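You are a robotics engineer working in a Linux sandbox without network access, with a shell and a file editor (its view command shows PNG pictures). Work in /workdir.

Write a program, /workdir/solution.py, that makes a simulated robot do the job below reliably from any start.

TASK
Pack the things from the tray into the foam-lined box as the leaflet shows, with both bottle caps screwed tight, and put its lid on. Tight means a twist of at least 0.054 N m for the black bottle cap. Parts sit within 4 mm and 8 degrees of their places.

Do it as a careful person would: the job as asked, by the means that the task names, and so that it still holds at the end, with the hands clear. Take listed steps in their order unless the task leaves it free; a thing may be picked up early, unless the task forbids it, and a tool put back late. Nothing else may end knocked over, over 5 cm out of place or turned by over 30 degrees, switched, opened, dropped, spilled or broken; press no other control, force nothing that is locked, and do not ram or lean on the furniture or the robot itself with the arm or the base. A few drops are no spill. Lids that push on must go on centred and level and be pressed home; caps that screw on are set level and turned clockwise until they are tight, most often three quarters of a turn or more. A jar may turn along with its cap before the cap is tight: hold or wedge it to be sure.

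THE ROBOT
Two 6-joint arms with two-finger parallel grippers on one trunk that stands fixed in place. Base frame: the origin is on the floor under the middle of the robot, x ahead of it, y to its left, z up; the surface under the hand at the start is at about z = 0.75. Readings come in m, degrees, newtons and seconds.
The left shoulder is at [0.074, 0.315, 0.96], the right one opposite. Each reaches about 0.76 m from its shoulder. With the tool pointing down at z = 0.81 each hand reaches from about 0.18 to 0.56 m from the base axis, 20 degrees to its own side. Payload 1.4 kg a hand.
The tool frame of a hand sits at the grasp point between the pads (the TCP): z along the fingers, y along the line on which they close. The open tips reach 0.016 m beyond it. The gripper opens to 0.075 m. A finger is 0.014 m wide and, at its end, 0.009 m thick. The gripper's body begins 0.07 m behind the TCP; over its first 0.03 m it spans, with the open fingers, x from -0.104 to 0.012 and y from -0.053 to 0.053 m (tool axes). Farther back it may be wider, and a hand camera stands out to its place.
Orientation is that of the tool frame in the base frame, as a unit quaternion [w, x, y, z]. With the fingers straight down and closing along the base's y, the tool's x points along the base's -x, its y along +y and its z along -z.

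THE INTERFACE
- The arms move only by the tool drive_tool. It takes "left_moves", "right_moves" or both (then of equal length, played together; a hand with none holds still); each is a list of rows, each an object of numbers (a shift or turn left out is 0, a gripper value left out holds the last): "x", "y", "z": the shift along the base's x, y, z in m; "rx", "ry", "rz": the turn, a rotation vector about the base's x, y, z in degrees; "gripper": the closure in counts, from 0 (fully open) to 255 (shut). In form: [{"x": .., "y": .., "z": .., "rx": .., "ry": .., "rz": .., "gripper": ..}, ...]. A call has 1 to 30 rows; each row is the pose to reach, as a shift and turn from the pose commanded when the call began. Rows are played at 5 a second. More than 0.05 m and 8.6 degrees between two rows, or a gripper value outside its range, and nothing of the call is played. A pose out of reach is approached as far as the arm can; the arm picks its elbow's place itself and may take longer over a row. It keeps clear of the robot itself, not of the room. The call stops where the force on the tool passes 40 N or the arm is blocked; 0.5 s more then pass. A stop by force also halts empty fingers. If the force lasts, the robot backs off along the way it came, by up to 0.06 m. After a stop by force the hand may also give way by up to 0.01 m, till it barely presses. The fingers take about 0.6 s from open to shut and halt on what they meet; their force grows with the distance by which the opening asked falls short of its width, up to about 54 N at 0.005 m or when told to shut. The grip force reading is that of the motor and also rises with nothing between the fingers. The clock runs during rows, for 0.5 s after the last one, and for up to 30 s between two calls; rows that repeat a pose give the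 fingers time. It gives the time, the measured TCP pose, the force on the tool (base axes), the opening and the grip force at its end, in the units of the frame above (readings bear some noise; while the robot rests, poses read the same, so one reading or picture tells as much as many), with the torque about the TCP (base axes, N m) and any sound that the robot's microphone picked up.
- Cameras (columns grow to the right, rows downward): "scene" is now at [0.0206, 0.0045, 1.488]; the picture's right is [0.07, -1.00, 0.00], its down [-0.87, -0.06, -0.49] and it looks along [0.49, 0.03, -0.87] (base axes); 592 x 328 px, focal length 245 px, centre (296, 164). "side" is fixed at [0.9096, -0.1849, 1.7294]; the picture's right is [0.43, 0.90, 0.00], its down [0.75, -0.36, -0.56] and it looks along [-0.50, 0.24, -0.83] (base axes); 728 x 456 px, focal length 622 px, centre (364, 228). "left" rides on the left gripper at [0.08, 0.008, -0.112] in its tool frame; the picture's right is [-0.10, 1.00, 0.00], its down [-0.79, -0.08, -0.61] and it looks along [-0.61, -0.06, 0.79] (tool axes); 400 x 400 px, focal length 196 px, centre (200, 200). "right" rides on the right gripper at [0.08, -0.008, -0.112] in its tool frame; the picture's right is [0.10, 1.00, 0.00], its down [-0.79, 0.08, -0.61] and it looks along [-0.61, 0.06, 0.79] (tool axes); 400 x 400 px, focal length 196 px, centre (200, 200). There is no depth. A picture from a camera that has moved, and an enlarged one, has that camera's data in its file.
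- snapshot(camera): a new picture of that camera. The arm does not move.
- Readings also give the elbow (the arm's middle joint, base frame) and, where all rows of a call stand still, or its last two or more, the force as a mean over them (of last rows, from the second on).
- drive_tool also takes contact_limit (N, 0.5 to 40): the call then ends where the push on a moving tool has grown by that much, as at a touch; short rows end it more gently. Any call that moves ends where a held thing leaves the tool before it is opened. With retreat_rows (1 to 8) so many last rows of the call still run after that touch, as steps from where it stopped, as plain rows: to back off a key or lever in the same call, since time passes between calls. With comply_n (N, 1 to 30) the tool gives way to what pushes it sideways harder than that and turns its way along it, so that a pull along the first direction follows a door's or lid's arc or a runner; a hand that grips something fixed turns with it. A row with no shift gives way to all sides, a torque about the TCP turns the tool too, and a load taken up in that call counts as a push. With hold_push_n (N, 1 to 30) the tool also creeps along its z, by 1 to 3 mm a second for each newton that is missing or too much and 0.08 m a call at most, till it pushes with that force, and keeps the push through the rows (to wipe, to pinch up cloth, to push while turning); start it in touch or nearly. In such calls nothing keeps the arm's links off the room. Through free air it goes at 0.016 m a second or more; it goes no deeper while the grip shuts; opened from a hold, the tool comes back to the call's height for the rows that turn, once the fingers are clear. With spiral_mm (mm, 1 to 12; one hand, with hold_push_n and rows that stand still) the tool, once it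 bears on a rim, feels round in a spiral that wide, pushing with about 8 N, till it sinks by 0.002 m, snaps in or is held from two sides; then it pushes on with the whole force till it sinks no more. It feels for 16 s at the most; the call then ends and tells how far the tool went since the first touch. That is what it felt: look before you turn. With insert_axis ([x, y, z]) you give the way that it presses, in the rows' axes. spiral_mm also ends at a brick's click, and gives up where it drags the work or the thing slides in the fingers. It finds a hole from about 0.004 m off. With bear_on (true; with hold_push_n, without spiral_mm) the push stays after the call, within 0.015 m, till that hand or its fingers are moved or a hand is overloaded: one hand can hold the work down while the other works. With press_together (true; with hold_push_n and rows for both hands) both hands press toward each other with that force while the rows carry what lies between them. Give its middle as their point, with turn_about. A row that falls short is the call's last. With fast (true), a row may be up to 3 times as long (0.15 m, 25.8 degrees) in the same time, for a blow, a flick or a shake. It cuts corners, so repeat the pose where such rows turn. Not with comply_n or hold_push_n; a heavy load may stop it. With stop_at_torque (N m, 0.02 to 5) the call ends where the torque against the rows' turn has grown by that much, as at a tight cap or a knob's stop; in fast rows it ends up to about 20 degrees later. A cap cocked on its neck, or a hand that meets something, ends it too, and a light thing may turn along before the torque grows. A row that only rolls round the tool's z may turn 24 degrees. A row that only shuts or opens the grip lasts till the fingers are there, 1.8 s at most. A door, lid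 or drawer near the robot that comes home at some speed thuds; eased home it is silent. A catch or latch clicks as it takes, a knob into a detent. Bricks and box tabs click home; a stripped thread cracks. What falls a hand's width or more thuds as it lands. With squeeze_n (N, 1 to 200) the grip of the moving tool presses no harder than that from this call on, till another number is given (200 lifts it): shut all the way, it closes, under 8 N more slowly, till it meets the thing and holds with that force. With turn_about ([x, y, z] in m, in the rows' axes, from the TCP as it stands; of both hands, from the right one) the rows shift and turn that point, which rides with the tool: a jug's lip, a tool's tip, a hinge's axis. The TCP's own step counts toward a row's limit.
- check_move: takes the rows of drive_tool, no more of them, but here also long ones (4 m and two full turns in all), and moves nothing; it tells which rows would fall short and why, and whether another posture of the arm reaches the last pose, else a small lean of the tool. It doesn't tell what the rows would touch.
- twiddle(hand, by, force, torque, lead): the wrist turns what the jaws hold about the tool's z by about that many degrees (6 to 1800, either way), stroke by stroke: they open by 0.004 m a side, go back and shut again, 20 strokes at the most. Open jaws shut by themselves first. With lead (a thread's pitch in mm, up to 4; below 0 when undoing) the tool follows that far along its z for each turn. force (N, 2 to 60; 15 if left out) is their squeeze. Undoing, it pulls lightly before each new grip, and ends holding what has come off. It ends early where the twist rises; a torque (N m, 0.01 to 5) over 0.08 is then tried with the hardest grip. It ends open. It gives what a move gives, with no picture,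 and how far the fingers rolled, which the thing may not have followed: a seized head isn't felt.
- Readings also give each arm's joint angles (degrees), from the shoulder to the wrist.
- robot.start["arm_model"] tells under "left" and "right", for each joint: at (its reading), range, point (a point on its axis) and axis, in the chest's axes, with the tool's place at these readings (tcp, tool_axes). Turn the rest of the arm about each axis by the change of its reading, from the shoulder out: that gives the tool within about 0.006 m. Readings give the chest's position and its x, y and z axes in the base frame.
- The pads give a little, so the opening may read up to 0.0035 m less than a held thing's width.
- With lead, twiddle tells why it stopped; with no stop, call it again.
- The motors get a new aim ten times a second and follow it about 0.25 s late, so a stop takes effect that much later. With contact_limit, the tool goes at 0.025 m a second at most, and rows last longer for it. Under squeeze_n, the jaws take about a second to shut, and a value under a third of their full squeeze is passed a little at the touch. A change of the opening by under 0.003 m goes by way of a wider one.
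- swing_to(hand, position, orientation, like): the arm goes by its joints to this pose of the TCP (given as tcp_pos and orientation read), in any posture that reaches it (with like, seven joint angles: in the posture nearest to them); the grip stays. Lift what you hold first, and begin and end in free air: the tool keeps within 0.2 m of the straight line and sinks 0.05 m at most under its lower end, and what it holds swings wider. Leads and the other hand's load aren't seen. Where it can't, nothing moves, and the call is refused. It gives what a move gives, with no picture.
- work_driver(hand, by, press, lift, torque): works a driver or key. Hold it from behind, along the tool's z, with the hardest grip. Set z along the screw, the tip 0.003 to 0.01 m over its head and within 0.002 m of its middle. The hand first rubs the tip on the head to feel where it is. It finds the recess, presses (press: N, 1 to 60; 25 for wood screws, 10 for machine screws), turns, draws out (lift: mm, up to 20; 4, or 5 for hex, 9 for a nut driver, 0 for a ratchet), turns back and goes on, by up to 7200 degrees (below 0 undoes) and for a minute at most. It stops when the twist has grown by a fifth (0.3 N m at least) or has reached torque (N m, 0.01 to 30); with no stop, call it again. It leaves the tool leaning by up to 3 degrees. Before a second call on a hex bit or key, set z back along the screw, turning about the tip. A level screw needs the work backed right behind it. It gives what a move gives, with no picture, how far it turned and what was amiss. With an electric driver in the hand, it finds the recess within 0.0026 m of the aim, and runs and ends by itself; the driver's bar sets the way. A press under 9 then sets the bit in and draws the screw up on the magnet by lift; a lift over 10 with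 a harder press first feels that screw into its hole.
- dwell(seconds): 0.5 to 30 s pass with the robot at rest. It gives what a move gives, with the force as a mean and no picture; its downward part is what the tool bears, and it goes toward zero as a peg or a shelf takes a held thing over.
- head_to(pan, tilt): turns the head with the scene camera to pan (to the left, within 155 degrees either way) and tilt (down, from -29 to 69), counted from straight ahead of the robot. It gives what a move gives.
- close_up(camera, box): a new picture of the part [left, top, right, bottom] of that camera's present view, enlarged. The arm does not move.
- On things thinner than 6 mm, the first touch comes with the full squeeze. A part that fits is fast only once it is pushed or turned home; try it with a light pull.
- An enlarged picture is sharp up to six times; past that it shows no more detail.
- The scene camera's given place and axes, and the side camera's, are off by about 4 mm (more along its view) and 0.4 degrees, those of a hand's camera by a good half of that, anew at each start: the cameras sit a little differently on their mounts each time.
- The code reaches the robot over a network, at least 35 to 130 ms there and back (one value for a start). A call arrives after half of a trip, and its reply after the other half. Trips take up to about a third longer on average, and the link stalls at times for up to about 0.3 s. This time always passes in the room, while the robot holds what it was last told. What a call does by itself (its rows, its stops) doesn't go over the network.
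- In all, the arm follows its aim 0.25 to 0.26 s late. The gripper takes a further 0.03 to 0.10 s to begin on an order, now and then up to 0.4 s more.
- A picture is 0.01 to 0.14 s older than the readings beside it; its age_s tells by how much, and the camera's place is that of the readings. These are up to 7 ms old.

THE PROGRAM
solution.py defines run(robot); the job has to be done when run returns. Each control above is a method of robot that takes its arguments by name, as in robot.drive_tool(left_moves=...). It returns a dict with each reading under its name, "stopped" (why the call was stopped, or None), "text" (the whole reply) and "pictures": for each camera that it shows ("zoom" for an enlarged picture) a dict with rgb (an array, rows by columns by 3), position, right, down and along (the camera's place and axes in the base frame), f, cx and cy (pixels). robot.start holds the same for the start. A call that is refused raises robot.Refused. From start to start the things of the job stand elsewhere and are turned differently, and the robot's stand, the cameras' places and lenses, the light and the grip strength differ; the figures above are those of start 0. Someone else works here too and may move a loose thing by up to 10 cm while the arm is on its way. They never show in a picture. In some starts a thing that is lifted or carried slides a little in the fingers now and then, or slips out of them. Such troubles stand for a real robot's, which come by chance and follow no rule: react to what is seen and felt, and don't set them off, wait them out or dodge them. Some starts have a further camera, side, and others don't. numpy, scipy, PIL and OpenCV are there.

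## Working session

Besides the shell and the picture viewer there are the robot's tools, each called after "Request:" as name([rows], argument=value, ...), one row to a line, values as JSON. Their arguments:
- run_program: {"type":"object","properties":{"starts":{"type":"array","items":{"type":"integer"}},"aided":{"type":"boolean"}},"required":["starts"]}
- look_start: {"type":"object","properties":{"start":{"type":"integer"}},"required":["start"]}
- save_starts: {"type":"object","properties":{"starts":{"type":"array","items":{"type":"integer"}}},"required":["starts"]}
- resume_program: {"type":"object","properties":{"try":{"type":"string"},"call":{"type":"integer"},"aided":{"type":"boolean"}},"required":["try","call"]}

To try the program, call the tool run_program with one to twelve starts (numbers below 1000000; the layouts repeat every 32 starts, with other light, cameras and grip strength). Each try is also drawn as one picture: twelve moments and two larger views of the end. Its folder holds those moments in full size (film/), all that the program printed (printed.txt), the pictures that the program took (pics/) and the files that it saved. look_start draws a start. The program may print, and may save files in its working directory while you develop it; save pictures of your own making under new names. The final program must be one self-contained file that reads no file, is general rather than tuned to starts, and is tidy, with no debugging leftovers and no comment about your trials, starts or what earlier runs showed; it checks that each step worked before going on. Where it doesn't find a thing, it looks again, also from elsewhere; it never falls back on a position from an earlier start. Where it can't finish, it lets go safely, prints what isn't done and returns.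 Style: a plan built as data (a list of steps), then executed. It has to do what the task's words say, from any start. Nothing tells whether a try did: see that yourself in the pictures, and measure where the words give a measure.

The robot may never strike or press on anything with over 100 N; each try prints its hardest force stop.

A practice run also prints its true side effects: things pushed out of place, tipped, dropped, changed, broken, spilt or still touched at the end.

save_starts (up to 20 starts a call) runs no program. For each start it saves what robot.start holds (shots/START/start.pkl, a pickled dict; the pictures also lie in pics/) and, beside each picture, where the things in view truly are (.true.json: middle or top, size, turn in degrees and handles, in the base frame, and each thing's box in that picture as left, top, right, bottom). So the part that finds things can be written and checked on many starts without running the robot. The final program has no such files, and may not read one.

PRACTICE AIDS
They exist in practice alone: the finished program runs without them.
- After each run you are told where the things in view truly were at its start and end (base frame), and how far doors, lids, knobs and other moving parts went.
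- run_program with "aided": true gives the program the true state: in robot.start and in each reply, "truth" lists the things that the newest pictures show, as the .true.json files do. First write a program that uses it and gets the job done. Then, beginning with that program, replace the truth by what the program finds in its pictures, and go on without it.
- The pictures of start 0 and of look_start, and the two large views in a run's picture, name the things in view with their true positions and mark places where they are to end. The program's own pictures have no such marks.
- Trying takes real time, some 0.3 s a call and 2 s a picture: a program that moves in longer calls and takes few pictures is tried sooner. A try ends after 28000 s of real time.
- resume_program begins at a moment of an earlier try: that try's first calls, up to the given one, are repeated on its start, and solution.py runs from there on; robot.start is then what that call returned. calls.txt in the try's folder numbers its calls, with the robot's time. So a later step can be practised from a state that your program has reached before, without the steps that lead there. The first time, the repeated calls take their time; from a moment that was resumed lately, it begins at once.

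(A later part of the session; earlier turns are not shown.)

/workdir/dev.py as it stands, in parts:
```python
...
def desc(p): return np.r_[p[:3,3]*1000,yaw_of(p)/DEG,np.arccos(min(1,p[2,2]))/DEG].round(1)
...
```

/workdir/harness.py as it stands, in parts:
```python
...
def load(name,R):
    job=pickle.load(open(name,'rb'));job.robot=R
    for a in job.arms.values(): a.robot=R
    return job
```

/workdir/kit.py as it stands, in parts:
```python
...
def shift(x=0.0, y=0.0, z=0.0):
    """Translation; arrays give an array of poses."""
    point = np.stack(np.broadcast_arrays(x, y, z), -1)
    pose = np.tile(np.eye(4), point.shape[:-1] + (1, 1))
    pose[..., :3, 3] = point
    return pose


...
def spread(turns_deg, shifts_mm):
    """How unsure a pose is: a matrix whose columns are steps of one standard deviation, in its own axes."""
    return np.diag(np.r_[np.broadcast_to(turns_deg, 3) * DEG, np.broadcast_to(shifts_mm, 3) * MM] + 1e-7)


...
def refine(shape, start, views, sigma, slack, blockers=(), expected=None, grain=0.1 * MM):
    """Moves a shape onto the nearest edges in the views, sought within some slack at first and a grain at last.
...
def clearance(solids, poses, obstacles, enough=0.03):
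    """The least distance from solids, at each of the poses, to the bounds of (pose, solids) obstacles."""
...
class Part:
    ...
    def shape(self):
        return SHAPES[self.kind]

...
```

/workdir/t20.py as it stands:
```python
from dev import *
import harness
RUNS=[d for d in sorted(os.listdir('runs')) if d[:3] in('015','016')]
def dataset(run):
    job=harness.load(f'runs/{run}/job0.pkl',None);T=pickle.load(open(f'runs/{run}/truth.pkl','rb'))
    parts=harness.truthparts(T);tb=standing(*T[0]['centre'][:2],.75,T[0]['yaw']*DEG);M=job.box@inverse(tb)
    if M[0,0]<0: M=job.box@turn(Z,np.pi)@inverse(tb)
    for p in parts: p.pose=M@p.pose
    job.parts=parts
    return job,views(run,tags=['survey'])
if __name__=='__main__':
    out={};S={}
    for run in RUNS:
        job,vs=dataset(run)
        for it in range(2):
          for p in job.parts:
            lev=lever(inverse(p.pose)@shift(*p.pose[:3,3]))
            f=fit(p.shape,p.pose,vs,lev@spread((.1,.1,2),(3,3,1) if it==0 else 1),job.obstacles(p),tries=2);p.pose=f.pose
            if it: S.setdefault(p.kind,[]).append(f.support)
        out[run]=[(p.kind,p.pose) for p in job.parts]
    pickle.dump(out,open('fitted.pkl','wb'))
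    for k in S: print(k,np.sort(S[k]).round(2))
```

```bash
cd /workdir; cat > t27.py <<'E'
from t20 import *
rng=np.random.default_rng(0);T=[];Fa=[];tr=[]
for run in RUNS[int(sys.argv[1])::2]:
    job,vs=dataset(run);parts=[Part(*x) for x in pickle.load(open(f'runs/{run}/got.pkl','rb'))];job.parts=parts
    res=[]
    for d in ((0,0),(.04,0),(-.04,.02),(0,-.045)):
        f=fit(TRAY,shift(*d)@job.tray,vs,spread((.1,.1,1.5),(25,25,1)),tries=5);res.append((round(f.support,2),*desc(f.pose)[:4].round().astype(int).tolist()))
    print(run[9:],[tuple(map(float,r)) for r in res][0],[(float(r[0]),r[1]-res[0][1],r[2]-res[0][2]) for r in res[1:]])
    for v in vs[::2]:
        for p in parts:
            if np.linalg.norm(p.pose[:3,3]-v.pose[:3,3])>.33: continue
            O=[q.body for q in parts if q is not p]+[(job.box,BOX.solids)]
            f=refine(p.shape,p.pose,[v],spread(.5,1),2*MM,O)
            if f.count>25: T.append(f.support)
            q=shift(*rng.normal(0,.04,2))@p.pose
            if clearance(p.shape.solids,q,[x.body for x in parts])[0]>.003:
                f=refine(p.shape,q,[v],spread(.5,1),2*MM,[x.body for x in parts])
                if f.count>25: Fa.append(f.support)
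print(len(T),np.percentile(T,[0,1,3,10,25,50]),len(Fa),np.percentile(Fa,[50,75,90,97,100]))
E
(python t27.py 0 >o1.txt 2>&1 & python t27.py 1 >o2.txt 2>&1; wait); cat o1.txt o2.txt | cut -c1-220
```

```text
17 (0.8, 403.0, 260.0, 753.0, 0.0) [(0.8, 0, 0), (0.75, -2, 2), (0.8, 0, 0)]
4 (0.8, 495.0, 212.0, 752.0, 0.0) [(0.77, -1, 0), (0.77, 2, 0), (0.74, 1, -2)]
32 (0.73, 445.0, 368.0, 748.0, 0.0) [(0.74, 0, 0), (0.57, -58, 0), (0.73, 0, 0)]
38 (0.75, 458.0, 307.0, 752.0, 0.0) [(0.76, 0, 3), (0.74, -1, 3), (0.75, 0, 3)]
41 (0.72, 445.0, 208.0, 751.0, 0.0) [(0.72, 0, 0), (0.72, 0, 0), (0.72, 0, 0)]
48 (0.75, 490.0, 361.0, 748.0, 0.0) [(0.73, 0, -1), (0.75, 0, 0), (0.73, -1, -2)]
61 (0.68, 493.0, 255.0, 748.0, 0.0) [(0.48, 41, -1), (0.68, 2, 2), (0.66, -2, -1)]
174 [0.291 0.345 0.557 0.701 0.77  0.835] 72 [0.135 0.202 0.316 0.424 0.514]
2 (0.66, 544.0, 218.0, 750.0, 0.0) [(0.65, -3, 0), (0.68, -4, 0), (0.66, 0, 0)]
5 (0.75, 546.0, 170.0, 751.0, -1.0) [(0.72, -3, 1), (0.75, -2, 0), (0.75, 0, 0)]
35 (0.65, 496.0, 169.0, 751.0, -1.0) [(0.51, 37, -3), (0.65, 0, 0), (0.67, 2, 0)]
39 (0.65, 496.0, 273.0, 748.0, 0.0) [(0.64, 4, -1), (0.65, 1, 0), (0.65, 0, 0)]
43 (0.68, 488.0, 156.0, 748.0, 0.0) [(0.6, 39, 0), (0.69, 3, 1), (0.68, 0, 0)]
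52 (0.69, 545.0, 312.0, 752.0, 0.0) [(0.55, 34, 1), (0.68, -1, 0), (0.68, -1, 0)]
62 (0.69, 548.0, 257.0, 750.0, -1.0) [(0.69, -4, 0), (0.69, -4, 0), (0.7, 0, -2)]
202 [0.203 0.379 0.52  0.628 0.727 0.801] 85 [0.143 0.208 0.319 0.38  0.533]
```

```bash
cd /workdir; ls; wc -l src/*.py; cat build.py; cat harness.py; cat aided.py
```

```text
__pycache__
aided.py
build.py
colours.pkl
dev.py
fitted.pkl
harness.py
k0.py
kit.py
lib.py
mont.py
o1.txt
o2.txt
pics
pnp.pkl
rr.py
runs
sets.pkl
sf.py
shots
solution.py
src
start0
sub.py
t1.py
t10.py
t11.py
t12.py
t13.py
t14.py
t15.py
t16.py
t17.py
t18.py
t19.py
t2.py
t20.py
t21.py
t22.py
t23.py
t24.py
t25.py
t26.py
t27.py
t3.py
t4.py
t5.py
t6.py
t7.py
t8.py
t9.py
truth.py
v
v008.pkl
vis0.py
  160 src/10_geo.py
   99 src/20_shape.py
   85 src/30_cat.py
  228 src/40_see.py
   38 src/45_room.py
   83 src/50_arm.py
  187 src/55_move.py
  191 src/60_plan.py
  136 src/62_find.py
  153 src/70_job.py
  247 src/75_work.py
 1607 total
import glob
open('/workdir/kit.py','w').write(''.join(open(f).read() for f in sorted(glob.glob('/workdir/src/*.py'))).rstrip()+'\n')
import sys,pickle,time,traceback,os
sys.path.insert(0,'/workdir')
os.environ.setdefault('OMP_NUM_THREADS','1');os.environ.setdefault('OPENBLAS_NUM_THREADS','1')
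import numpy as np,cv2
cv2.setNumThreads(1)
import kit
from kit import *
np.set_printoptions(precision=3,suppress=True,linewidth=220)
class Rec:
    """Wraps the robot; appends every call and reply to rec.pkl (pictures stay in pics/)."""
    def __init__(s,robot):
        s._r=robot;s.start=robot.start;s.Refused=robot.Refused;s.n=0;s.t=0;s.last=robot.start
        with open('rec.pkl','wb') as f: pickle.dump((0,'start',{},strip(robot.start)),f)
    def __getattr__(s,name):
        if name.startswith('_'): raise AttributeError(name)
        def call(**k):
            r=getattr(s._r,name)(**k);s.n+=1;s.t=r.get('t',s.t);s.last=r
            with open('rec.pkl','ab') as f: pickle.dump((s.n,name,k,strip(r)),f)
            return r
        return call
def strip(r):
    r=dict(r)
    if r.get('pictures'): r['pictures']={c:{k:v for k,v in p.items() if k!='rgb'} for c,p in r['pictures'].items()}
    return r
def setup(robot):
    R=Rec(robot);open('log.txt','w').close();open('views.pkl','wb').close()
    def LOG(*w):
        with open('log.txt','a') as f: print('[%d %.0fs %.0fc]'%(R.n,R.t,time.process_time()),*w,file=f)
    kit.LOG=LOG
    look=kit.Arm.look
    def logged(s,*a,**k):
        v=look(s,*a,**k);v.n=R.n
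        with open('views.pkl','ab') as f: pickle.dump(dict(n=R.n,side=s.side,tag=getattr(R,'__dict__').get('tag'),pose=v.pose,tool=s.tool,opening=s.opening,joints=s.joints,f=v.focal,c=v.centre),f)
        return v
    kit.Arm.look=logged
    return R,LOG
def save(job,name):
    r=job.robot;job.robot=None
    for a in job.arms.values(): a.robot=None
    pickle.dump(job,open(name,'wb'))
    job.robot=r
    for a in job.arms.values(): a.robot=r
def SHOW(view,shape,pose):
    with open('fits.pkl','ab') as f: pickle.dump((getattr(view,'n',0),next((k for k,s in SHAPES.items() if s is shape),'box'),pose),f)
kit.SHOW=SHOW
KIND={'brown bath':'brown bottle','teal mouth':'teal bottle','blue trave':'battery','pink soap ':'soap','black trav':'adaptor','white mat ':'heater','orange cub':'charger','white cabl':'white reel','red cable ':'red reel','white show':'white tube','green hand':'green tube','yellow pla':'plasters','purple cot':'cotton buds','beige thre':'thread'}
def truthparts(T):
    out=[]
    for t in T:
        k=KIND.get(t['name'][:10])
        if k is None: continue
        p=standing(*t['centre'][:2],t['foot_top_z'][0],t['yaw']*DEG)
        out.append(Part(k,p@postures(SHAPES[k])[1] if t['tilt']>45 else p))
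    return out
def load(name,R):
    job=pickle.load(open(name,'rb'));job.robot=R
    for a in job.arms.values(): a.robot=R
    return job
import sys
sys.path.insert(0,'/workdir')
from harness import *
ORDER=[['teal bottle','brown bottle'],['soap','left battery','right battery'],['charger','adaptor','heater'],['red reel','white reel'],['green tube','white tube'],['thread','plasters','cotton buds']]
def run(robot):
    R,LOG=setup(robot);T=robot.start['truth'];pickle.dump(T,open('truth.pkl','wb'))
    try:
        job=Job(R);job.find_furniture()
        R.tag='calR';job.calibrate('right');R.tag='lid';job.check_lid();R.tag='calL';job.calibrate('left');R.tag='survey';job.survey()
        job.parts=truthparts(T)
        M=job.box@inverse(standing(*T[0]['centre'][:2],.75,T[0]['yaw']*DEG))
        if M[0,0]<0: M=job.box@turn(Z,np.pi)@inverse(standing(*T[0]['centre'][:2],.75,T[0]['yaw']*DEG))
        for p in job.parts: p.pose=M@p.pose
        save(job,'job0.pkl');R.tag='pack'
        for i,step in enumerate(ORDER):
            job.pack(*step);save(job,'job%d.pkl'%(i+1));LOG('saved',i+1)
    except Exception:
        LOG(traceback.format_exc());print(traceback.format_exc()[-300:])
```

```bash
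cd /workdir; cat src/10_geo.py src/20_shape.py src/30_cat.py
```

```text
"""Packs the travel kit as its leaflet shows and closes the box.

The cameras find the box, the tray, the lid and every part by fitting shape models to
edges in the pictures. Each arm is first calibrated against the box. A planner picks
grasps, and resting places where a part has to change hands or be stood up.
Lengths are in metres and angles in radians, unless a name or a comment says otherwise.
"""
import itertools
from dataclasses import dataclass, field
from functools import cache

import cv2
import numpy as np
from scipy.ndimage import maximum_filter
from scipy.spatial import ConvexHull
from scipy.spatial.transform import Rotation

MM = 1e-3
DEG = np.pi / 180
X, Y, Z = 0, 1, 2
TABLE_Z = 0.75


class Trouble(Exception):
    """A step did not work."""


# ---------------------------------------------------------------- poses (4 x 4 matrices)

def turn(axis, angle):
    """Turn about one axis; an array of angles gives an array of poses."""
    angle = np.asarray(angle, float)
    pose = np.zeros(angle.shape + (4, 4))
    i, j = (axis + 1) % 3, (axis + 2) % 3
    pose[..., axis, axis] = pose[..., 3, 3] = 1
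    pose[..., i, i] = pose[..., j, j] = np.cos(angle)
    pose[..., j, i] = np.sin(angle)
    pose[..., i, j] = -np.sin(angle)
    return pose


def shift(x=0.0, y=0.0, z=0.0):
    """Translation; arrays give an array of poses."""
    point = np.stack(np.broadcast_arrays(x, y, z), -1)
    pose = np.tile(np.eye(4), point.shape[:-1] + (1, 1))
    pose[..., :3, 3] = point
    return pose


def to_pose(step):
    """Pose from a rotation vector and a translation."""
    pose = shift(*step[3:])
    pose[:3, :3] = Rotation.from_rotvec(step[:3]).as_matrix()
    return pose


def to_step(pose):
    """Rotation vector and translation of a pose."""
    return np.concatenate([Rotation.from_matrix(pose[..., :3, :3]).as_rotvec(), pose[..., :3, 3]], -1)


def inverse(pose):
    return np.linalg.inv(pose)


def apply(pose, points):
    return np.atleast_2d(points) @ np.swapaxes(pose[..., :3, :3], -1, -2) + pose[..., None, :3, 3]


def standing(x, y, z, yaw):
    return shift(x, y, z) @ turn(Z, yaw)


def yaw_of(pose):
    return np.arctan2(pose[..., 1, 0], pose[..., 0, 0])


def gap(a, b):
    """Distance and angle between two poses."""
    step = to_step(inverse(a) @ b)
    return np.linalg.norm(step[3:]), np.linalg.norm(step[:3])


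def blend(a, b, part):
    """The pose that lies the given part of the way from a to b."""
    return a @ to_pose(to_step(inverse(a) @ b) * part)


def unit(vectors):
    vectors = np.asarray(vectors, float)
    return vectors / np.maximum(np.linalg.norm(vectors, axis=-1, keepdims=True), 1e-12)


def spread(turns_deg, shifts_mm):
    """How unsure a pose is: a matrix whose columns are steps of one standard deviation, in its own axes."""
    return np.diag(np.r_[np.broadcast_to(turns_deg, 3) * DEG, np.broadcast_to(shifts_mm, 3) * MM] + 1e-7)


def lever(pose):
    """Takes small steps from the axes of a pose into the axes in which that pose is given."""
    axes = pose[:3, :3]
    return np.block([[axes, np.zeros((3, 3))], [np.cross(pose[:3, 3], axes.T).T, axes]])


# ---------------------------------------------------------------- kinematics

SHOULDER = {'left': shift(0.06, 0.3, 0.96), 'right': shift(0.06, -0.3, 0.96)}
POINT_DOWN = turn(Y, np.pi)
JOINT_AXES = (Z, Y, Y, Y, X, Z)
LINKS = (shift(0.02), shift(z=0.264), shift(0.245, 0, 0.06), shift(z=-0.074), shift(),
         shift(-0.044, 0, -0.1663) @ POINT_DOWN)
JOINT_LOW = np.array([-148, -88, -88, -178, -88, -118]) * DEG
JOINT_HIGH = np.array([148, 118, 85, -2, 88, 118]) * DEG


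def link_frames(joints):
    """The frame behind each joint and, last, the tool; all in the shoulder's frame."""
    frames, pose = [], np.eye(4)
    for i, (axis, link) in enumerate(zip(JOINT_AXES, LINKS)):
        frames.append(pose @ turn(axis, joints[..., i]))
        pose = frames[-1] @ link
    return frames + [pose]


def forward(joints):
    return link_frames(joints)[-1]


def backward(tool):
    """Joint angles for tool poses in the shoulder's frame; NaN where out of reach."""
    hand = tool @ inverse(LINKS[5])
    wrist = hand[..., :3, 3]
    swing = np.arctan2(wrist[..., 1], wrist[..., 0])
    m = turn(Z, -swing) @ hand
    pitch = np.arctan2(m[..., 0, 2], m[..., 2, 2])
    out = np.hypot(wrist[..., 0], wrist[..., 1]) - 0.02 + 0.074 * np.sin(pitch)
    up = wrist[..., 2] + 0.074 * np.cos(pitch)
    upper, fore = 0.264, np.hypot(0.245, 0.06)
    cosine = (out ** 2 + up ** 2 - upper ** 2 - fore ** 2) / (2 * upper * fore)
    bend = np.where(abs(cosine) <= 1, np.arccos(np.clip(cosine, -1, 1)), np.nan)
    lift = np.arctan2(out, up) - np.arctan2(fore * np.sin(bend), upper + fore * np.cos(bend))
    elbow = bend - np.arctan2(0.245, 0.06)
    return np.stack([swing, lift, elbow, pitch - lift - elbow, -np.arcsin(np.clip(m[..., 1, 2], -1, 1)),
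                     np.arctan2(m[..., 1, 0], m[..., 1, 1])], -1)


def weight_torques(joints):
    """Torque of the arm's own weight about each joint."""
    frames = link_frames(joints)
    at = [frame[..., :3, 3] for frame in frames]
    hand = (frames[6] @ [-0.04, 0, -0.09, 1])[..., :3]
    masses = [(1.3, (at[1] + at[2]) / 2), (1.0, (at[2] + at[3]) / 2), (0.4, (at[3] + at[4]) / 2), (0.35, at[4]),
              (0.6, hand)]
    torques = []
    for i, axis in enumerate(JOINT_AXES):
        lever = sum(mass * (place - at[i]) for mass, place in masses[max(i - 1, 0):])
        torques.append((np.cross(lever, [0, 0, -9.81]) * frames[i][..., :3, axis]).sum(-1))
    return np.stack(torques, -1)


# ---------------------------------------------------------------- shapes (given in mm)

class Solid:
    """A convex body: the hull of some corners, grown by a rounding radius."""

    def __init__(self, corners, radius=0.0):
        self.corners = np.asarray(corners, float) * MM
        self.radius = radius * MM
        self.hull = ConvexHull(self.corners)
        self.planes = np.unique(self.hull.equations.round(6), axis=0)
        self.middle = (self.corners.min(0) + self.corners.max(0)) / 2
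        self.half = np.ptp(self.corners, axis=0) / 2 + self.radius
        self.reach = np.linalg.norm(self.corners - self.middle, axis=1).max() + self.radius

    def edges(self):
        """Each edge as its two ends, the normals of its two faces and the radius."""
        faces, normals = self.hull.simplices, self.hull.equations[:, :3]
        for i, neighbours in enumerate(self.hull.neighbors):
            for j in neighbours[neighbours > i]:
                if normals[i] @ normals[j] < 0.9999:
                    a, b = self.corners[np.intersect1d(faces[i], faces[j])]
                    yield a, b, normals[i], normals[j], self.radius

    def hides(self, points, eye, margin):
        """Which of the sight lines from the points to the eye pass through the body."""
        sight = eye - points
        depth = points @ self.planes[:, :3].T + self.planes[:, 3] - margin - self.radius * (1 if margin > 0 else 0.55)
        rate = sight @ self.planes[:, :3].T
        crossing = -depth / np.where(abs(rate) < 1e-12, 1e-12, rate)
        enter = np.where(rate <= -1e-12, crossing, 0).max(1)
        leave = np.where(rate > -1e-12, crossing, 1).min(1)
        return np.maximum(enter, 0) < np.minimum(leave, 1)


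def block(width, depth, bottom, top, x=0.0, y=0.0, radius=0.0):
    return Solid([(x + i * (width / 2 - radius), y + j * (depth / 2 - radius), z)
                  for i in (-1, 1) for j in (-1, 1) for z in (bottom + radius, top - radius)], radius)


def oblong(width, depth, z, x=0.0, y=0.0):
    return [(x + i * width / 2, y + j * depth / 2, z) for i, j in ((-1, -1), (1, -1), (1, 1), (-1, 1))]


def ring(diameter, z, x=0.0, y=0.0, sides=24):
    return [(x + diameter / 2 * np.cos(a), y + diameter / 2 * np.sin(a), z)
            for a in (np.arange(sides) + 0.5) * 2 * np.pi / sides]


def drum(diameter, bottom, top, radius=0.0):
    return Solid(ring(diameter - 2 * radius, bottom + radius) + ring(diameter - 2 * radius, top - radius), radius)


def outline(corners):
    """The edges of a closed line drawn on a flat face, anticlockwise as seen from outside."""
    corners = np.asarray(corners, float) * MM
    normal = unit(np.cross(corners[1] - corners[0], corners[2] - corners[1]))
    return [(a, b, normal, normal, 0.0) for a, b in zip(corners, np.roll(corners, -1, 0))]


def labels(width, bottom, top, depth):
    """The outlines of a label on the front face and of one on the back face."""
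    return [edge for side in (-1, 1)
            for edge in outline([(-side * x, side * depth / 2, z)
                                 for x, z, _ in oblong(width, top - bottom, 0, y=(top + bottom) / 2)])]


class Shape:
    """The solids of a thing, with points along its marks and, if bare, along the solids' own edges."""

    def __init__(self, solids, marks=(), spacing=2.0, bare=True):
        self.solids = solids
        rows = []
        for a, b, first, second, radius in [*marks, *(edge for solid in solids if bare for edge in solid.edges())]:
            length = np.linalg.norm(b - a)
            count = max(1, int(length / (spacing * MM)))
            for part in (np.arange(count) + 0.5) / count:
                rows.append(np.r_[a + part * (b - a), (b - a) / length, first, second, radius])
        rows = np.array(rows)
        self.points, self.along, self.first, self.second, self.radius = np.split(rows, [3, 6, 9, 12], 1)
        self.low = np.min([solid.corners.min(0) - solid.radius for solid in solids], 0)
        self.high = np.max([solid.corners.max(0) + solid.radius for solid in solids], 0)
        self.middle = (self.low + self.high) / 2
        self.size = self.high - self.low
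        self.corners = np.array(list(itertools.product(*zip(self.low, self.high))))

    def contour(self, eye):
        """The edge points that face an eye (in the shape's frame), and which of them are on the outline."""
        sight = unit(eye - self.points)
        first, second = (self.first * sight).sum(1), (self.second * sight).sum(1)
        rim = (first > 0) != (second > 0)
        bend = (self.first * self.second).sum(1)
        crease = (np.minimum(first, second) > 0.12) & ((bend < 0.7) | (bend > 0.9999))
        outward = self.first + self.second
        across = unit(np.cross(self.along, sight))
        across *= np.sign((across * outward).sum(1))[:, None]
        points = self.points + self.radius * np.where(rim[:, None], across, unit(outward))
        return points, np.flatnonzero(rim | crease), rim


# ---------------------------------------------------------------- the kit

FOAM_TOP, POCKET_FLOOR, BOX_TOP = 30, 10, 90
POCKETS = {  # middle and size in the box's frame; round ones have no depth
    'left battery': (-77, 61, 105, 25), 'soap': (0, 61, 36, 22), 'right battery': (77, 61, 105, 25),
    'adaptor': (-98, 5, 62, 32), 'heater': (-33, 5, 52, 29), 'charger': (15.5, 5, 29, 29),
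    'white reel': (58, 5, 40, 20), 'red reel': (107, 5, 40, 20),
    'plasters': (-105, -55, 42, 20), 'white tube': (-58, -55, 24, 0), 'brown bottle': (-18, -55, 26, 26),
    'teal bottle': (18, -55, 26, 26), 'green tube': (56, -55, 24, 0), 'cotton buds': (90, -55, 20, 28),
    'thread': (119, -55, 22, 22)}


@cache
def box_shape(filled=(), spacing=4.0):
    edges = outline(oblong(276, 196, BOX_TOP)) + outline(oblong(270, 190, BOX_TOP))
    for name, (x, y, width, depth) in POCKETS.items():
        edges += outline(oblong(18, 8, FOAM_TOP + 0.3, x, y + (depth or width) / 2 + 7))
        if name not in filled:
            edges += outline(oblong(width, depth, FOAM_TOP, x, y) if depth else ring(width, FOAM_TOP, x, y, 16))
    walls = [block(276, 3, 0, BOX_TOP, y=y) for y in (-96.5, 96.5)]
    walls += [block(3, 196, 0, BOX_TOP, x=x) for x in (-136.5, 136.5)]
    return Shape(walls + [block(270, 190, 0, FOAM_TOP)], edges, spacing, bare=False)


def rounded(width, depth, z, radius):
    return [(x + radius * np.cos(a), y + radius * np.sin(a), z)
            for k, (x, y, _) in enumerate(oblong(width - 2 * radius, depth - 2 * radius, z))
            for a in np.linspace(k - 2, k - 1, 4) * np.pi / 2]


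TRAY = Shape([Solid(rounded(337, 297, 0, 14) + rounded(340, 300, 10, 14))], spacing=6)
TRAY_SOLIDS = [block(340, 300, 0, 4), *(block(340, 7, 0, 11, y=y) for y in (-146.5, 146.5)),
               *(block(7, 300, 0, 11, x=x) for x in (-166.5, 166.5))]
LID = Shape([block(285, 205, 0, 28), block(44, 14, 24, 46, radius=3)], outline(oblong(72, 26, 29)), 4)
BOX = Shape([block(276, 196, 0, BOX_TOP)])


def bottle():
    return Shape([block(24, 24, 0, 52, radius=3.8), drum(12.9, 51, 63, 0.7)],
                 outline(ring(8.8, 63)) + labels(16.2, 25.3, 45.6, 24))


def plug(width, depth, height, radius, marks=()):
    prongs = [block(1.4, 6.3, height - 1, height + 16, x=x) for x in (-6.4, 6.4)]
    return Shape([block(width, depth, 0, height, radius=radius)] + prongs, marks)


def reel():
    flanges = [block(38, 18, z, z + 5, radius=1.6) for z in (0, 49)]
    plugs = [block(13.6, 8, 52, 60, x=x, radius=1) for x in (-9, 9)]
    return Shape(flanges + [block(35, 15, 0, 54, radius=3)] + plugs)


def tube():
    crimp = [(x * 1.5, y * 0.065, z) for x, y, z in ring(20, 76)]
    return Shape([drum(21.7, 0, 17), Solid(ring(21.7, 17) + crimp)])


def carton(width, depth, height):
    return Shape([block(width, depth, 0, height)])


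SLITS = [edge for k in range(4) for edge in labels(28.4, 22.1 + 6.3 * k, 24.2 + 6.3 * k, 27)]
SHAPES = {
    'teal bottle': bottle(), 'brown bottle': bottle(), 'cap': Shape([drum(20, 0, 13, 0.7)]),
    'soap': carton(34, 20, 56), 'battery': Shape([block(103, 23, 0, 66, radius=2.3)], labels(66.4, 24.5, 61.2, 23)),
    'charger': plug(27, 27, 40, 2.6), 'heater': plug(50, 27, 56, 7, SLITS), 'adaptor': plug(60, 30, 46, 2.7),
    'red reel': reel(), 'white reel': reel(), 'green tube': tube(), 'white tube': tube(),
    'thread': carton(20, 20, 46), 'cotton buds': carton(18, 26, 72), 'plasters': carton(40, 18, 50), 'lid': LID}


WIDEST = 0.075


@cache
def hand_solids(opening_mm):
    """The fingers and the body of a hand, in the tool's frame."""
    steps = [(16.3, 4.7, -7, 9), (4.7, -10.5, -31.5, 11), (-10.5, -33, -50, 18.5), (-33, -48, -79, 23)]
    fingers = [block(8 - back, thick, upper, lower, (8 + back) / 2, side * (opening_mm + thick) / 2)
               for lower, upper, back, thick in steps for side in (-1, 1)]
    roots = block(116, opening_mm + 48, -70, -48, x=-46)
    return fingers + [roots, block(116, 108, -105, -68, x=-46), block(70, 70, -200, -105, x=-44),
                      block(100, 40, -138, -108, x=50)]
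```

```bash
cd /workdir; cat src/40_see.py src/45_room.py src/50_arm.py
```

```text
# ---------------------------------------------------------------- pictures and model fitting

def camera_pose(picture):
    pose = shift(*picture['position'])
    pose[:3, :3] = Rotation.from_matrix(np.c_[picture['right'], picture['down'], picture['along']]).as_matrix()
    return pose


class View:
    """A picture with its camera's pose, and what of the robot stands in its way."""

    def __init__(self, picture, pose=None, blockers=()):
        self.rgb = np.asarray(picture['rgb'], np.uint8)
        self.focal = float(picture['f'])
        self.centre = np.array([picture['cx'], picture['cy']], float) - 0.5
        self.pose = camera_pose(picture) if pose is None else pose
        self.blockers = list(blockers)
        self.contrast = 8 * np.log(cv2.GaussianBlur(self.rgb.astype(np.float32), (0, 0), 0.6) + 50)

    def project(self, points):
        local = apply(inverse(self.pose), points)
        return local[..., :2] / np.maximum(local[..., 2:], 1e-3) * self.focal + self.centre

    def sees(self, points, blockers=(), margin=1 * MM):
        """Which points lie in the picture and are not behind a (pose, solids) blocker."""
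        pixels = self.project(points)
        seen = (pixels > 3).all(1) & (pixels < np.array(self.rgb.shape[1::-1]) - 4).all(1)
        for pose, solids in [*self.blockers, *blockers]:
            if seen.any():
                local = apply(inverse(pose), np.vstack([points[seen], self.pose[:3, 3]]))
                seen[seen] = ~hidden(local[:-1], local[-1], solids, margin)
        return seen

    def edge_peaks(self, pixels, normals, reach):
        """Offsets and strengths of the edges that cross short lines through the pixels."""
        offsets = np.arange(-reach - 1, reach + 1.01, 0.5)
        lines = pixels[:, None] + offsets[:, None] * normals[:, None]
        sideways = (normals[:, ::-1] * [1, -1])[:, None] * (1.0 if self.focal < 500 else 2.0)
        profile = sum(sample(self.contrast, lines + k * sideways, cv2.INTER_CUBIC) for k in (-1, 0, 1)) / 3
        slope = np.linalg.norm(profile[:, 2:] - profile[:, :-2], axis=2)
        before, here, after = slope[:, :-2], slope[:, 1:-1], slope[:, 2:]
        place = offsets[2:-2] + 0.25 * (before - after) / np.minimum(before - 2 * here + after, -1e-6)
        peak = (here > before) & (here >= after)
        return np.where(peak, place, 0), np.where(peak, here ** 2 / (here ** 2 + 0.15), 0)


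def sample(image, pixels, how=cv2.INTER_LINEAR):
    pixels = np.clip(pixels, -10, 30000).astype(np.float32)
    return cv2.remap(image, pixels[..., 0], pixels[..., 1], how, borderMode=cv2.BORDER_REPLICATE)


def hidden(points, eye, solids, margin):
    sight = unit(points - eye)
    result = np.zeros(len(points), bool)
    for solid in solids:
        offset = solid.middle - eye
        near = offset @ offset - (sight @ offset) ** 2 < (solid.reach + abs(margin)) ** 2
        if near.any():
            result[near] |= solid.hides(points[near], eye, margin)
    return result


def visible_edges(shape, pose, view, blockers=()):
    """The edge points of a shape that a view shows, with their directions (both in its frame) and worth."""
    eye = (inverse(pose) @ view.pose)[:3, 3]
    points, index, rim = shape.contour(eye)
    index = index[view.sees(apply(pose, points[index]), blockers)]
    index = index[~hidden(points[index], eye, shape.solids, -0.3 * MM)]
    sharp = rim[index] | (shape.radius[index, 0] < 1 * MM)
    return points[index], shape.along[index], np.where(sharp, 1.0, 0.3)


def edge_geometry(points, along, pose, view):
    """Pixels and picture normals of edge points, and how a small step of the pose moves them along those."""
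    relative = inverse(view.pose) @ pose
    local, direction = apply(relative, points), along @ relative[:3, :3].T
    flat = local[:, :2] / local[:, 2:]
    normals = unit(direction[:, :2] - flat * direction[:, 2:])[:, ::-1] * [-1, 1]
    by_shift = view.focal / local[:, 2:] * np.c_[normals, -(normals * flat).sum(1)] @ relative[:3, :3]
    return flat * view.focal + view.centre, normals, np.c_[np.cross(points, by_shift), by_shift]


@dataclass
class Fit:
    pose: np.ndarray
    support: float      # the share of the edge points in view that lie on an edge of the picture
    count: int          # how many edge points were in view
    information: np.ndarray


def pixels_per_metre(shape, pose, view):
    return view.focal / np.linalg.norm(apply(pose, shape.middle)[0] - view.pose[:3, 3])


def refine(shape, start, views, sigma, slack, blockers=(), expected=None, grain=0.1 * MM):
    """Moves a shape onto the nearest edges in the views, sought within some slack at first and a grain at last.

    The pose is held to the expected one (the start, if none is given) by the standard deviations sigma.
    """
    pose, expected = start, start if expected is None else expected
    scales = [pixels_per_metre(shape, start, view) for view in views]
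    edges = [visible_edges(shape, pose, view, blockers) for view in views]
    if not any(len(worth) for _, _, worth in edges):
        return Fit(start, 0.0, 0, np.zeros((6, 6)))
    finest, prior = max(grain, 0.6 / max(scales)), inverse(sigma @ sigma.T)
    for width in [*np.geomspace(max(slack, finest), finest, 2 + int(2.5 * np.log(max(slack / finest, 1)))), finest]:
        rows = [match_edges(*edge, pose, view, max(width * scale, 0.6))
                for edge, view, scale in zip(edges, views, scales) if len(edge[0])]
        slopes, offsets, strengths, worth = (np.concatenate(column) for column in zip(*rows))
        strain, change = to_step(inverse(expected) @ pose), np.zeros(6)
        for _ in range(3):
            weights = worth * strengths / (1 + (offsets - slopes @ change) ** 2) ** 2 / 4
            information = slopes.T * weights @ slopes
            change = np.linalg.solve(information + prior, slopes.T * weights @ offsets - prior @ strain)
        pose = pose @ to_pose(change)
    support = np.average(strengths * np.exp(-(offsets - slopes @ change) ** 2 / 8), weights=worth)
    return Fit(pose, support, len(worth), information)


def match_edges(points, along, worth, pose, view, width):
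    """For each edge point the likeliest edge within about width pixels, in units of that width."""
    pixels, normals, slopes = edge_geometry(points, along, pose, view)
    offsets, strengths = view.edge_peaks(pixels, normals, int(2 * width + 1.5))
    best = np.arange(len(pixels)), (strengths * np.exp(-offsets ** 2 / (2 * (width + 0.5) ** 2))).argmax(1)
    return slopes / width, offsets[best] / width, strengths[best], worth


def fit(shape, expected, views, sigma, blockers=(), grain=0.1 * MM, tries=3):
    """The pose that suits the views best, of those that lie within a few sigma of the expected one."""
    bins, rows = 49, []
    for view in views:
        points, along, worth = visible_edges(shape, expected, view, blockers)
        if len(points):
            pick = slice(None, None, 1 + len(points) * len(views) // 300)
            pixels, normals, slopes = edge_geometry(points[pick], along[pick], expected, view)
            reach = int(np.clip(3 * np.linalg.norm(slopes @ sigma, axis=1).max(), 6, 120))
            offsets, strengths = view.edge_peaks(pixels, normals, reach)
            cell, profiles = 2 * reach / (bins - 1), np.zeros((len(pixels), bins), np.float32)
            cells = np.rint(offsets.clip(-reach, reach) / cell).astype(int) + bins // 2
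            np.maximum.at(profiles, (np.arange(len(pixels))[:, None], cells), strengths * worth[pick, None])
            rows.append((slopes @ sigma / cell, profiles))
    if not rows:
        return Fit(expected, 0.0, 0, np.zeros((6, 6)))
    slopes, profiles = (np.concatenate(column) for column in zip(*rows))
    random = np.random.default_rng(0)
    steps = 1.2 * random.standard_normal((1500, 6))
    for blur, jitter in ((1.6, 0.3), (1.0, 0.15), (0.6, 0.0)):
        bumps = np.max([np.roll(profiles, k, 1) * np.exp(-k * k / (2 * blur ** 2)) for k in range(-3, 4)], 0)
        bumps = bumps - 0.5 * bumps.mean(1, keepdims=True)
        index = np.rint(steps @ slopes.T).astype(int).clip(-(bins // 2), bins // 2) + bins // 2
        score = bumps[np.arange(len(bumps)), index].mean(1) - 0.004 * (steps ** 2).sum(1)
        steps = steps[np.argsort(-score)[:100]]
        steps = np.repeat(steps, 10, 0) + jitter * random.standard_normal((1000, 6)) if jitter else steps
    found = []
    while len(steps) and len(found) < tries:
        slack = np.linalg.norm(np.r_[[np.linalg.norm(shape.size) / 2] * 3, 1, 1, 1] * sigma.T) / 8
        found.append(refine(shape, expected @ to_pose(sigma @ steps[0]), views, sigma, slack, blockers, expected, grain))
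        steps = steps[np.sqrt((((steps - steps[0]) @ slopes.T) ** 2).mean(1)) > 1.2]
    strains = [np.linalg.solve(sigma, to_step(inverse(expected) @ one.pose)) for one in found]
    return found[np.argmax([one.support - 0.004 * strain @ strain for one, strain in zip(found, strains)])]


def edge_maps(image, blur):
    """How clearly each pixel lies on an edge, for eight directions of the edge's normal."""
    dx, dy = cv2.Sobel(image, -1, 1, 0) / 8, cv2.Sobel(image, -1, 0, 1) / 8
    xx, xy, yy = (cv2.transform(product, np.ones((1, 3))) for product in (dx * dx, dx * dy, dy * dy))
    angles = np.arange(8) * np.pi / 8
    slopes = [np.sqrt(abs(c * c * xx + 2 * c * s * xy + s * s * yy)) for c, s in zip(np.cos(angles), np.sin(angles))]
    clear = [np.maximum(slopes[k] - slopes[k - 4], 0) for k in range(8)]
    return np.array([cv2.GaussianBlur((edge / (edge + 0.4)).astype(np.float32), (0, 0), blur) for edge in clear])


def direction_bins(normals):
    return np.round(np.arctan2(normals[:, 1], normals[:, 0]) / np.pi * 8).astype(int) % 8


def correlate(maps, layers, cells, reach):
    """Mean of the maps under a pattern of cells, for each shift of the pattern within reach (in x and y)."""
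    (nx, ny), total = reach, 0
    for layer, (x, y) in zip(layers, np.round(cells).astype(int)):
        total = total + maps[layer][y - ny:y + ny + 1, x - nx:x + nx + 1]
    return total / len(layers)


def peaks(scores, count, apart):
    """Indices of the highest local maxima."""
    tops = np.argwhere(scores >= maximum_filter(scores, apart, mode='nearest'))
    return tops[np.argsort(-scores[tuple(tops.T)], kind='stable')[:count]]


def sweep(shape, view, middle, reach, yaws, cell, count):
    """The likeliest poses of an upright shape within reach of a point, judged by its upper edges."""
    upper = np.maximum(shape.first[:, 2], shape.second[:, 2]) > 0.99
    points, along = shape.points[upper], shape.along[upper]
    heights, layer = np.unique(points[:, 2].round(3), return_inverse=True)
    reach = (np.array(reach) / cell).astype(int)
    half = reach + int(np.linalg.norm(points[:, :2], axis=1).max() / cell) + 2
    xs, ys = np.meshgrid(*(middle[i] + np.arange(-half[i], half[i] + 1) * cell for i in (X, Y)))
    planes = [view.project(np.dstack([xs, ys, np.full_like(xs, middle[Z] + height)])) for height in heights]
    maps = np.concatenate([edge_maps(sample(view.contrast, plane), 1.0) for plane in planes])
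    scores = []
    for yaw in yaws:
        normals = apply(turn(Z, yaw + np.pi / 2), along)
        cells = apply(turn(Z, yaw), points)[:, :2] / cell + half
        scores.append(correlate(maps, layer * 8 + direction_bins(normals), cells, reach))
    return [standing(middle[X] + (i - reach[X]) * cell, middle[Y] + (j - reach[Y]) * cell, middle[Z], yaws[k])
            for k, j, i in peaks(np.array(scores), count, 5)]


def align(shape, pose, view, reach, blockers=()):
    """Fits a shape in a view whose camera may point well off: by reach pixels, and rolled."""
    maps = np.pad(edge_maps(view.contrast, 1.2), ((0, 0), (reach, reach), (reach, reach)))
    guesses = []
    for roll, closer in itertools.product((-7, -3.5, 0, 3.5, 7), (-10, 0, 10)):
        relative = shift(z=closer * MM) @ turn(Z, roll * DEG) @ inverse(view.pose) @ pose
        points, along, _ = visible_edges(shape, view.pose @ relative, view, blockers)
        if len(points) < 20:
            continue
        pixels, normals, _ = edge_geometry(points[::2], along[::2], view.pose @ relative, view)
        scores = correlate(maps, direction_bins(normals), pixels + reach, (reach, reach))
        moved = np.array(np.unravel_index(scores.argmax(), scores.shape))[::-1] - reach
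        before, after = (unit(np.r_[(pixels.mean(0) + d - view.centre) / view.focal, 1]) for d in (0, moved))
        guesses.append((scores.max(), view.pose @ to_pose(np.r_[np.cross(before, after), 0, 0, 0]) @ relative))
    guesses.sort(key=lambda guess: -guess[0])
    fits = [refine(shape, guess, [view], spread(10, 40), 5 * MM, blockers) for _, guess in guesses[:3]]
    return max(fits, key=lambda found: found.support, default=Fit(pose, 0.0, 0, np.zeros((6, 6))))


# ---------------------------------------------------------------- keeping clear of things

@cache
def directions(solid):
    """The distinct directions of a solid's faces and of its edges."""
    def distinct(vectors):
        same = abs(vectors @ vectors.T) > 0.999
        return vectors[~np.tril(same, -1).any(1)]
    return distinct(solid.planes[:, :3]), distinct(unit([b - a for a, b, *_ in solid.edges()]))


def separation(solid, poses, half):
    """The widest gap along any axis between a solid, at each pose, and a block about the origin."""
    faces, edges = (vectors @ np.swapaxes(poses[:, :3, :3], 1, 2) for vectors in directions(solid))
    crossed = np.cross(edges[:, :, None], np.eye(3)).reshape(len(poses), -1, 3)
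    axes = unit(np.concatenate([np.broadcast_to(np.eye(3), (len(poses), 3, 3)), faces, crossed + [0, 0, 1e-9]], 1))
    extent = axes @ np.swapaxes(apply(poses, solid.corners), 1, 2)
    return (np.maximum(extent.min(2), -extent.max(2)) - abs(axes) @ half).max(1) - solid.radius


def clearance(solids, poses, obstacles, enough=0.03):
    """The least distance from solids, at each of the poses, to the bounds of (pose, solids) obstacles."""
    poses = np.asarray(poses).reshape(-1, 4, 4)
    least = np.full(len(poses), enough)
    blocks = [(pose @ shift(*solid.middle), solid.half) for pose, group in obstacles for solid in group]
    if not blocks or not len(poses):
        return least
    into, halves = inverse(np.array([pose for pose, _ in blocks])), np.array([half for _, half in blocks])
    for solid in solids:
        middles = apply(into, apply(poses, solid.middle)[:, 0])
        bounds = np.linalg.norm(np.maximum(abs(middles) - halves[:, None], 0), axis=2) - solid.reach
        for i in np.argsort(bounds.min(1)):
            near = (bounds[i] < least) & (least > 0)
            if near.any():
                least[near] = np.minimum(least[near], separation(solid, into[i] @ poses[near], halves[i]))
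    return least


# ---------------------------------------------------------------- the arms

OFFSET, BASE, MOUNT, SAG = slice(0, 6), slice(6, 12), slice(12, 18), slice(18, 24)
USUAL_ERRORS = np.r_[np.zeros(7), -0.7, np.zeros(10), 0, 0.05, 0.09, 0.35, 1.08, 0] * DEG
ERROR_SIGMA = np.r_[np.array([0.7, 0.7, 1, 4, 3, 4]) * DEG, np.diag(spread(0.4, (15, 6, 6))), np.diag(spread(0.25, 2.5)),
                    np.array([0.01, 0.04, 0.06, 0.25, 0.25, 0.1]) * DEG]
PICTURE_SIGMA = spread(0.08, 0.4)
PLAY = np.array([0.095, 0.045, 0.025, 0.025, 0.025, 0.065]) * DEG   # by which a link trails its motor
FRICTION = np.array([0.15, 0.25, 0.25, 0.22, 0.12, 0.18]) * DEG     # by which a motor trails its aim


class ArmModel:
    """Where the tool and its camera truly are at given joint readings."""

    def __init__(self, side, mount):
        self.shoulder, self.mount = SHOULDER[side], mount
        self.errors = USUAL_ERRORS.copy()
        self.covariance = np.diag(ERROR_SIGMA ** 2)
        self.sightings = []

    def tool(self, joints, errors=None):
        errors = self.errors if errors is None else errors
        true = joints + errors[OFFSET] + errors[SAG] * weight_torques(joints)
        return self.shoulder @ to_pose(errors[BASE]) @ forward(true)

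    def camera_in_tool(self, errors=None):
        return self.mount @ to_pose((self.errors if errors is None else errors)[MOUNT])

    def joints(self, tool):
        """The readings at which the tool is truly at these poses."""
        joints = backward(inverse(self.shoulder @ to_pose(self.errors[BASE])) @ tool) - self.errors[OFFSET]
        return joints - self.errors[SAG] * weight_torques(joints)

    def leeway(self, tool, which=slice(0, 6)):
        """The angle by which the joints stay inside their limits; negative where a pose can't be reached."""
        true = backward(inverse(self.shoulder @ to_pose(self.errors[BASE])) @ tool)
        low, high = true - np.maximum(self.errors[OFFSET], 0), true - np.minimum(self.errors[OFFSET], 0)
        limits = np.minimum(low - JOINT_LOW, JOINT_HIGH - high)[..., which].min(-1)
        elbow_bent, off_body = (low[..., 2] + 68 * DEG) / 2, low[..., 1] + 32 * DEG
        return np.nan_to_num(np.min([limits, elbow_bent, off_body], 0), nan=-1.0)

    def learn(self, joints, camera, found, landmark):
        """Takes in a fit of a landmark, seen by a camera that was thought to be at the given pose."""
        seen = inverse(camera) @ found.pose
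        shake = lever(inverse(seen)) @ PICTURE_SIGMA
        noise = shake @ shake.T + inverse(found.information + inverse(spread(20, 100) ** 2))
        self.sightings.append((joints, seen, np.linalg.cholesky(inverse(noise)).T, landmark))

    def solve(self):
        """Fits the errors to all sightings and gives each one's misfit, in standard deviations."""
        joints, seen, weights, landmarks = map(np.array, zip(*self.sightings))

        def misfit(errors):
            camera = self.tool(joints, errors) @ self.camera_in_tool(errors)
            return (weights @ to_step(inverse(camera @ seen) @ landmarks)[..., None])[..., 0]

        for step in range(6):
            residual = misfit(self.errors)
            slopes = np.stack([(misfit(self.errors + 1e-6 * e) - residual) / 1e-6 for e in np.eye(24)], -1)
            size = np.sqrt((residual ** 2).mean(1))
            trust = np.repeat(1 / (1 + (size / max(2, 2 * np.median(size))) ** 2) ** 2, 6)
            slopes = slopes.reshape(-1, 24)
            self.covariance = inverse(slopes.T * trust @ slopes + np.diag(ERROR_SIGMA ** -2))
            pull = slopes.T * trust @ residual.ravel() + (self.errors - USUAL_ERRORS) / ERROR_SIGMA ** 2
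            self.errors = self.errors - self.covariance @ pull
        return size


def read_pose(reply, side):
    w, x, y, z = reply[side + '_orientation']
    pose = shift(*reply[side + '_tcp_pos'])
    pose[:3, :3] = Rotation.from_quat([x, y, z, w]).as_matrix()
    return pose


def read_joints(reply, side):
    joints = backward(inverse(SHOULDER[side]) @ read_pose(reply, side))
    if np.isnan(joints).any():
        q, sign = reply[side + '_joint angles'], 1 if side == 'left' else -1
        joints = np.array([-sign * q[0], q[1], q[3] - 90, q[4] - 90, sign * (q[5] - 90), sign * q[6]]) * DEG
    return joints
```

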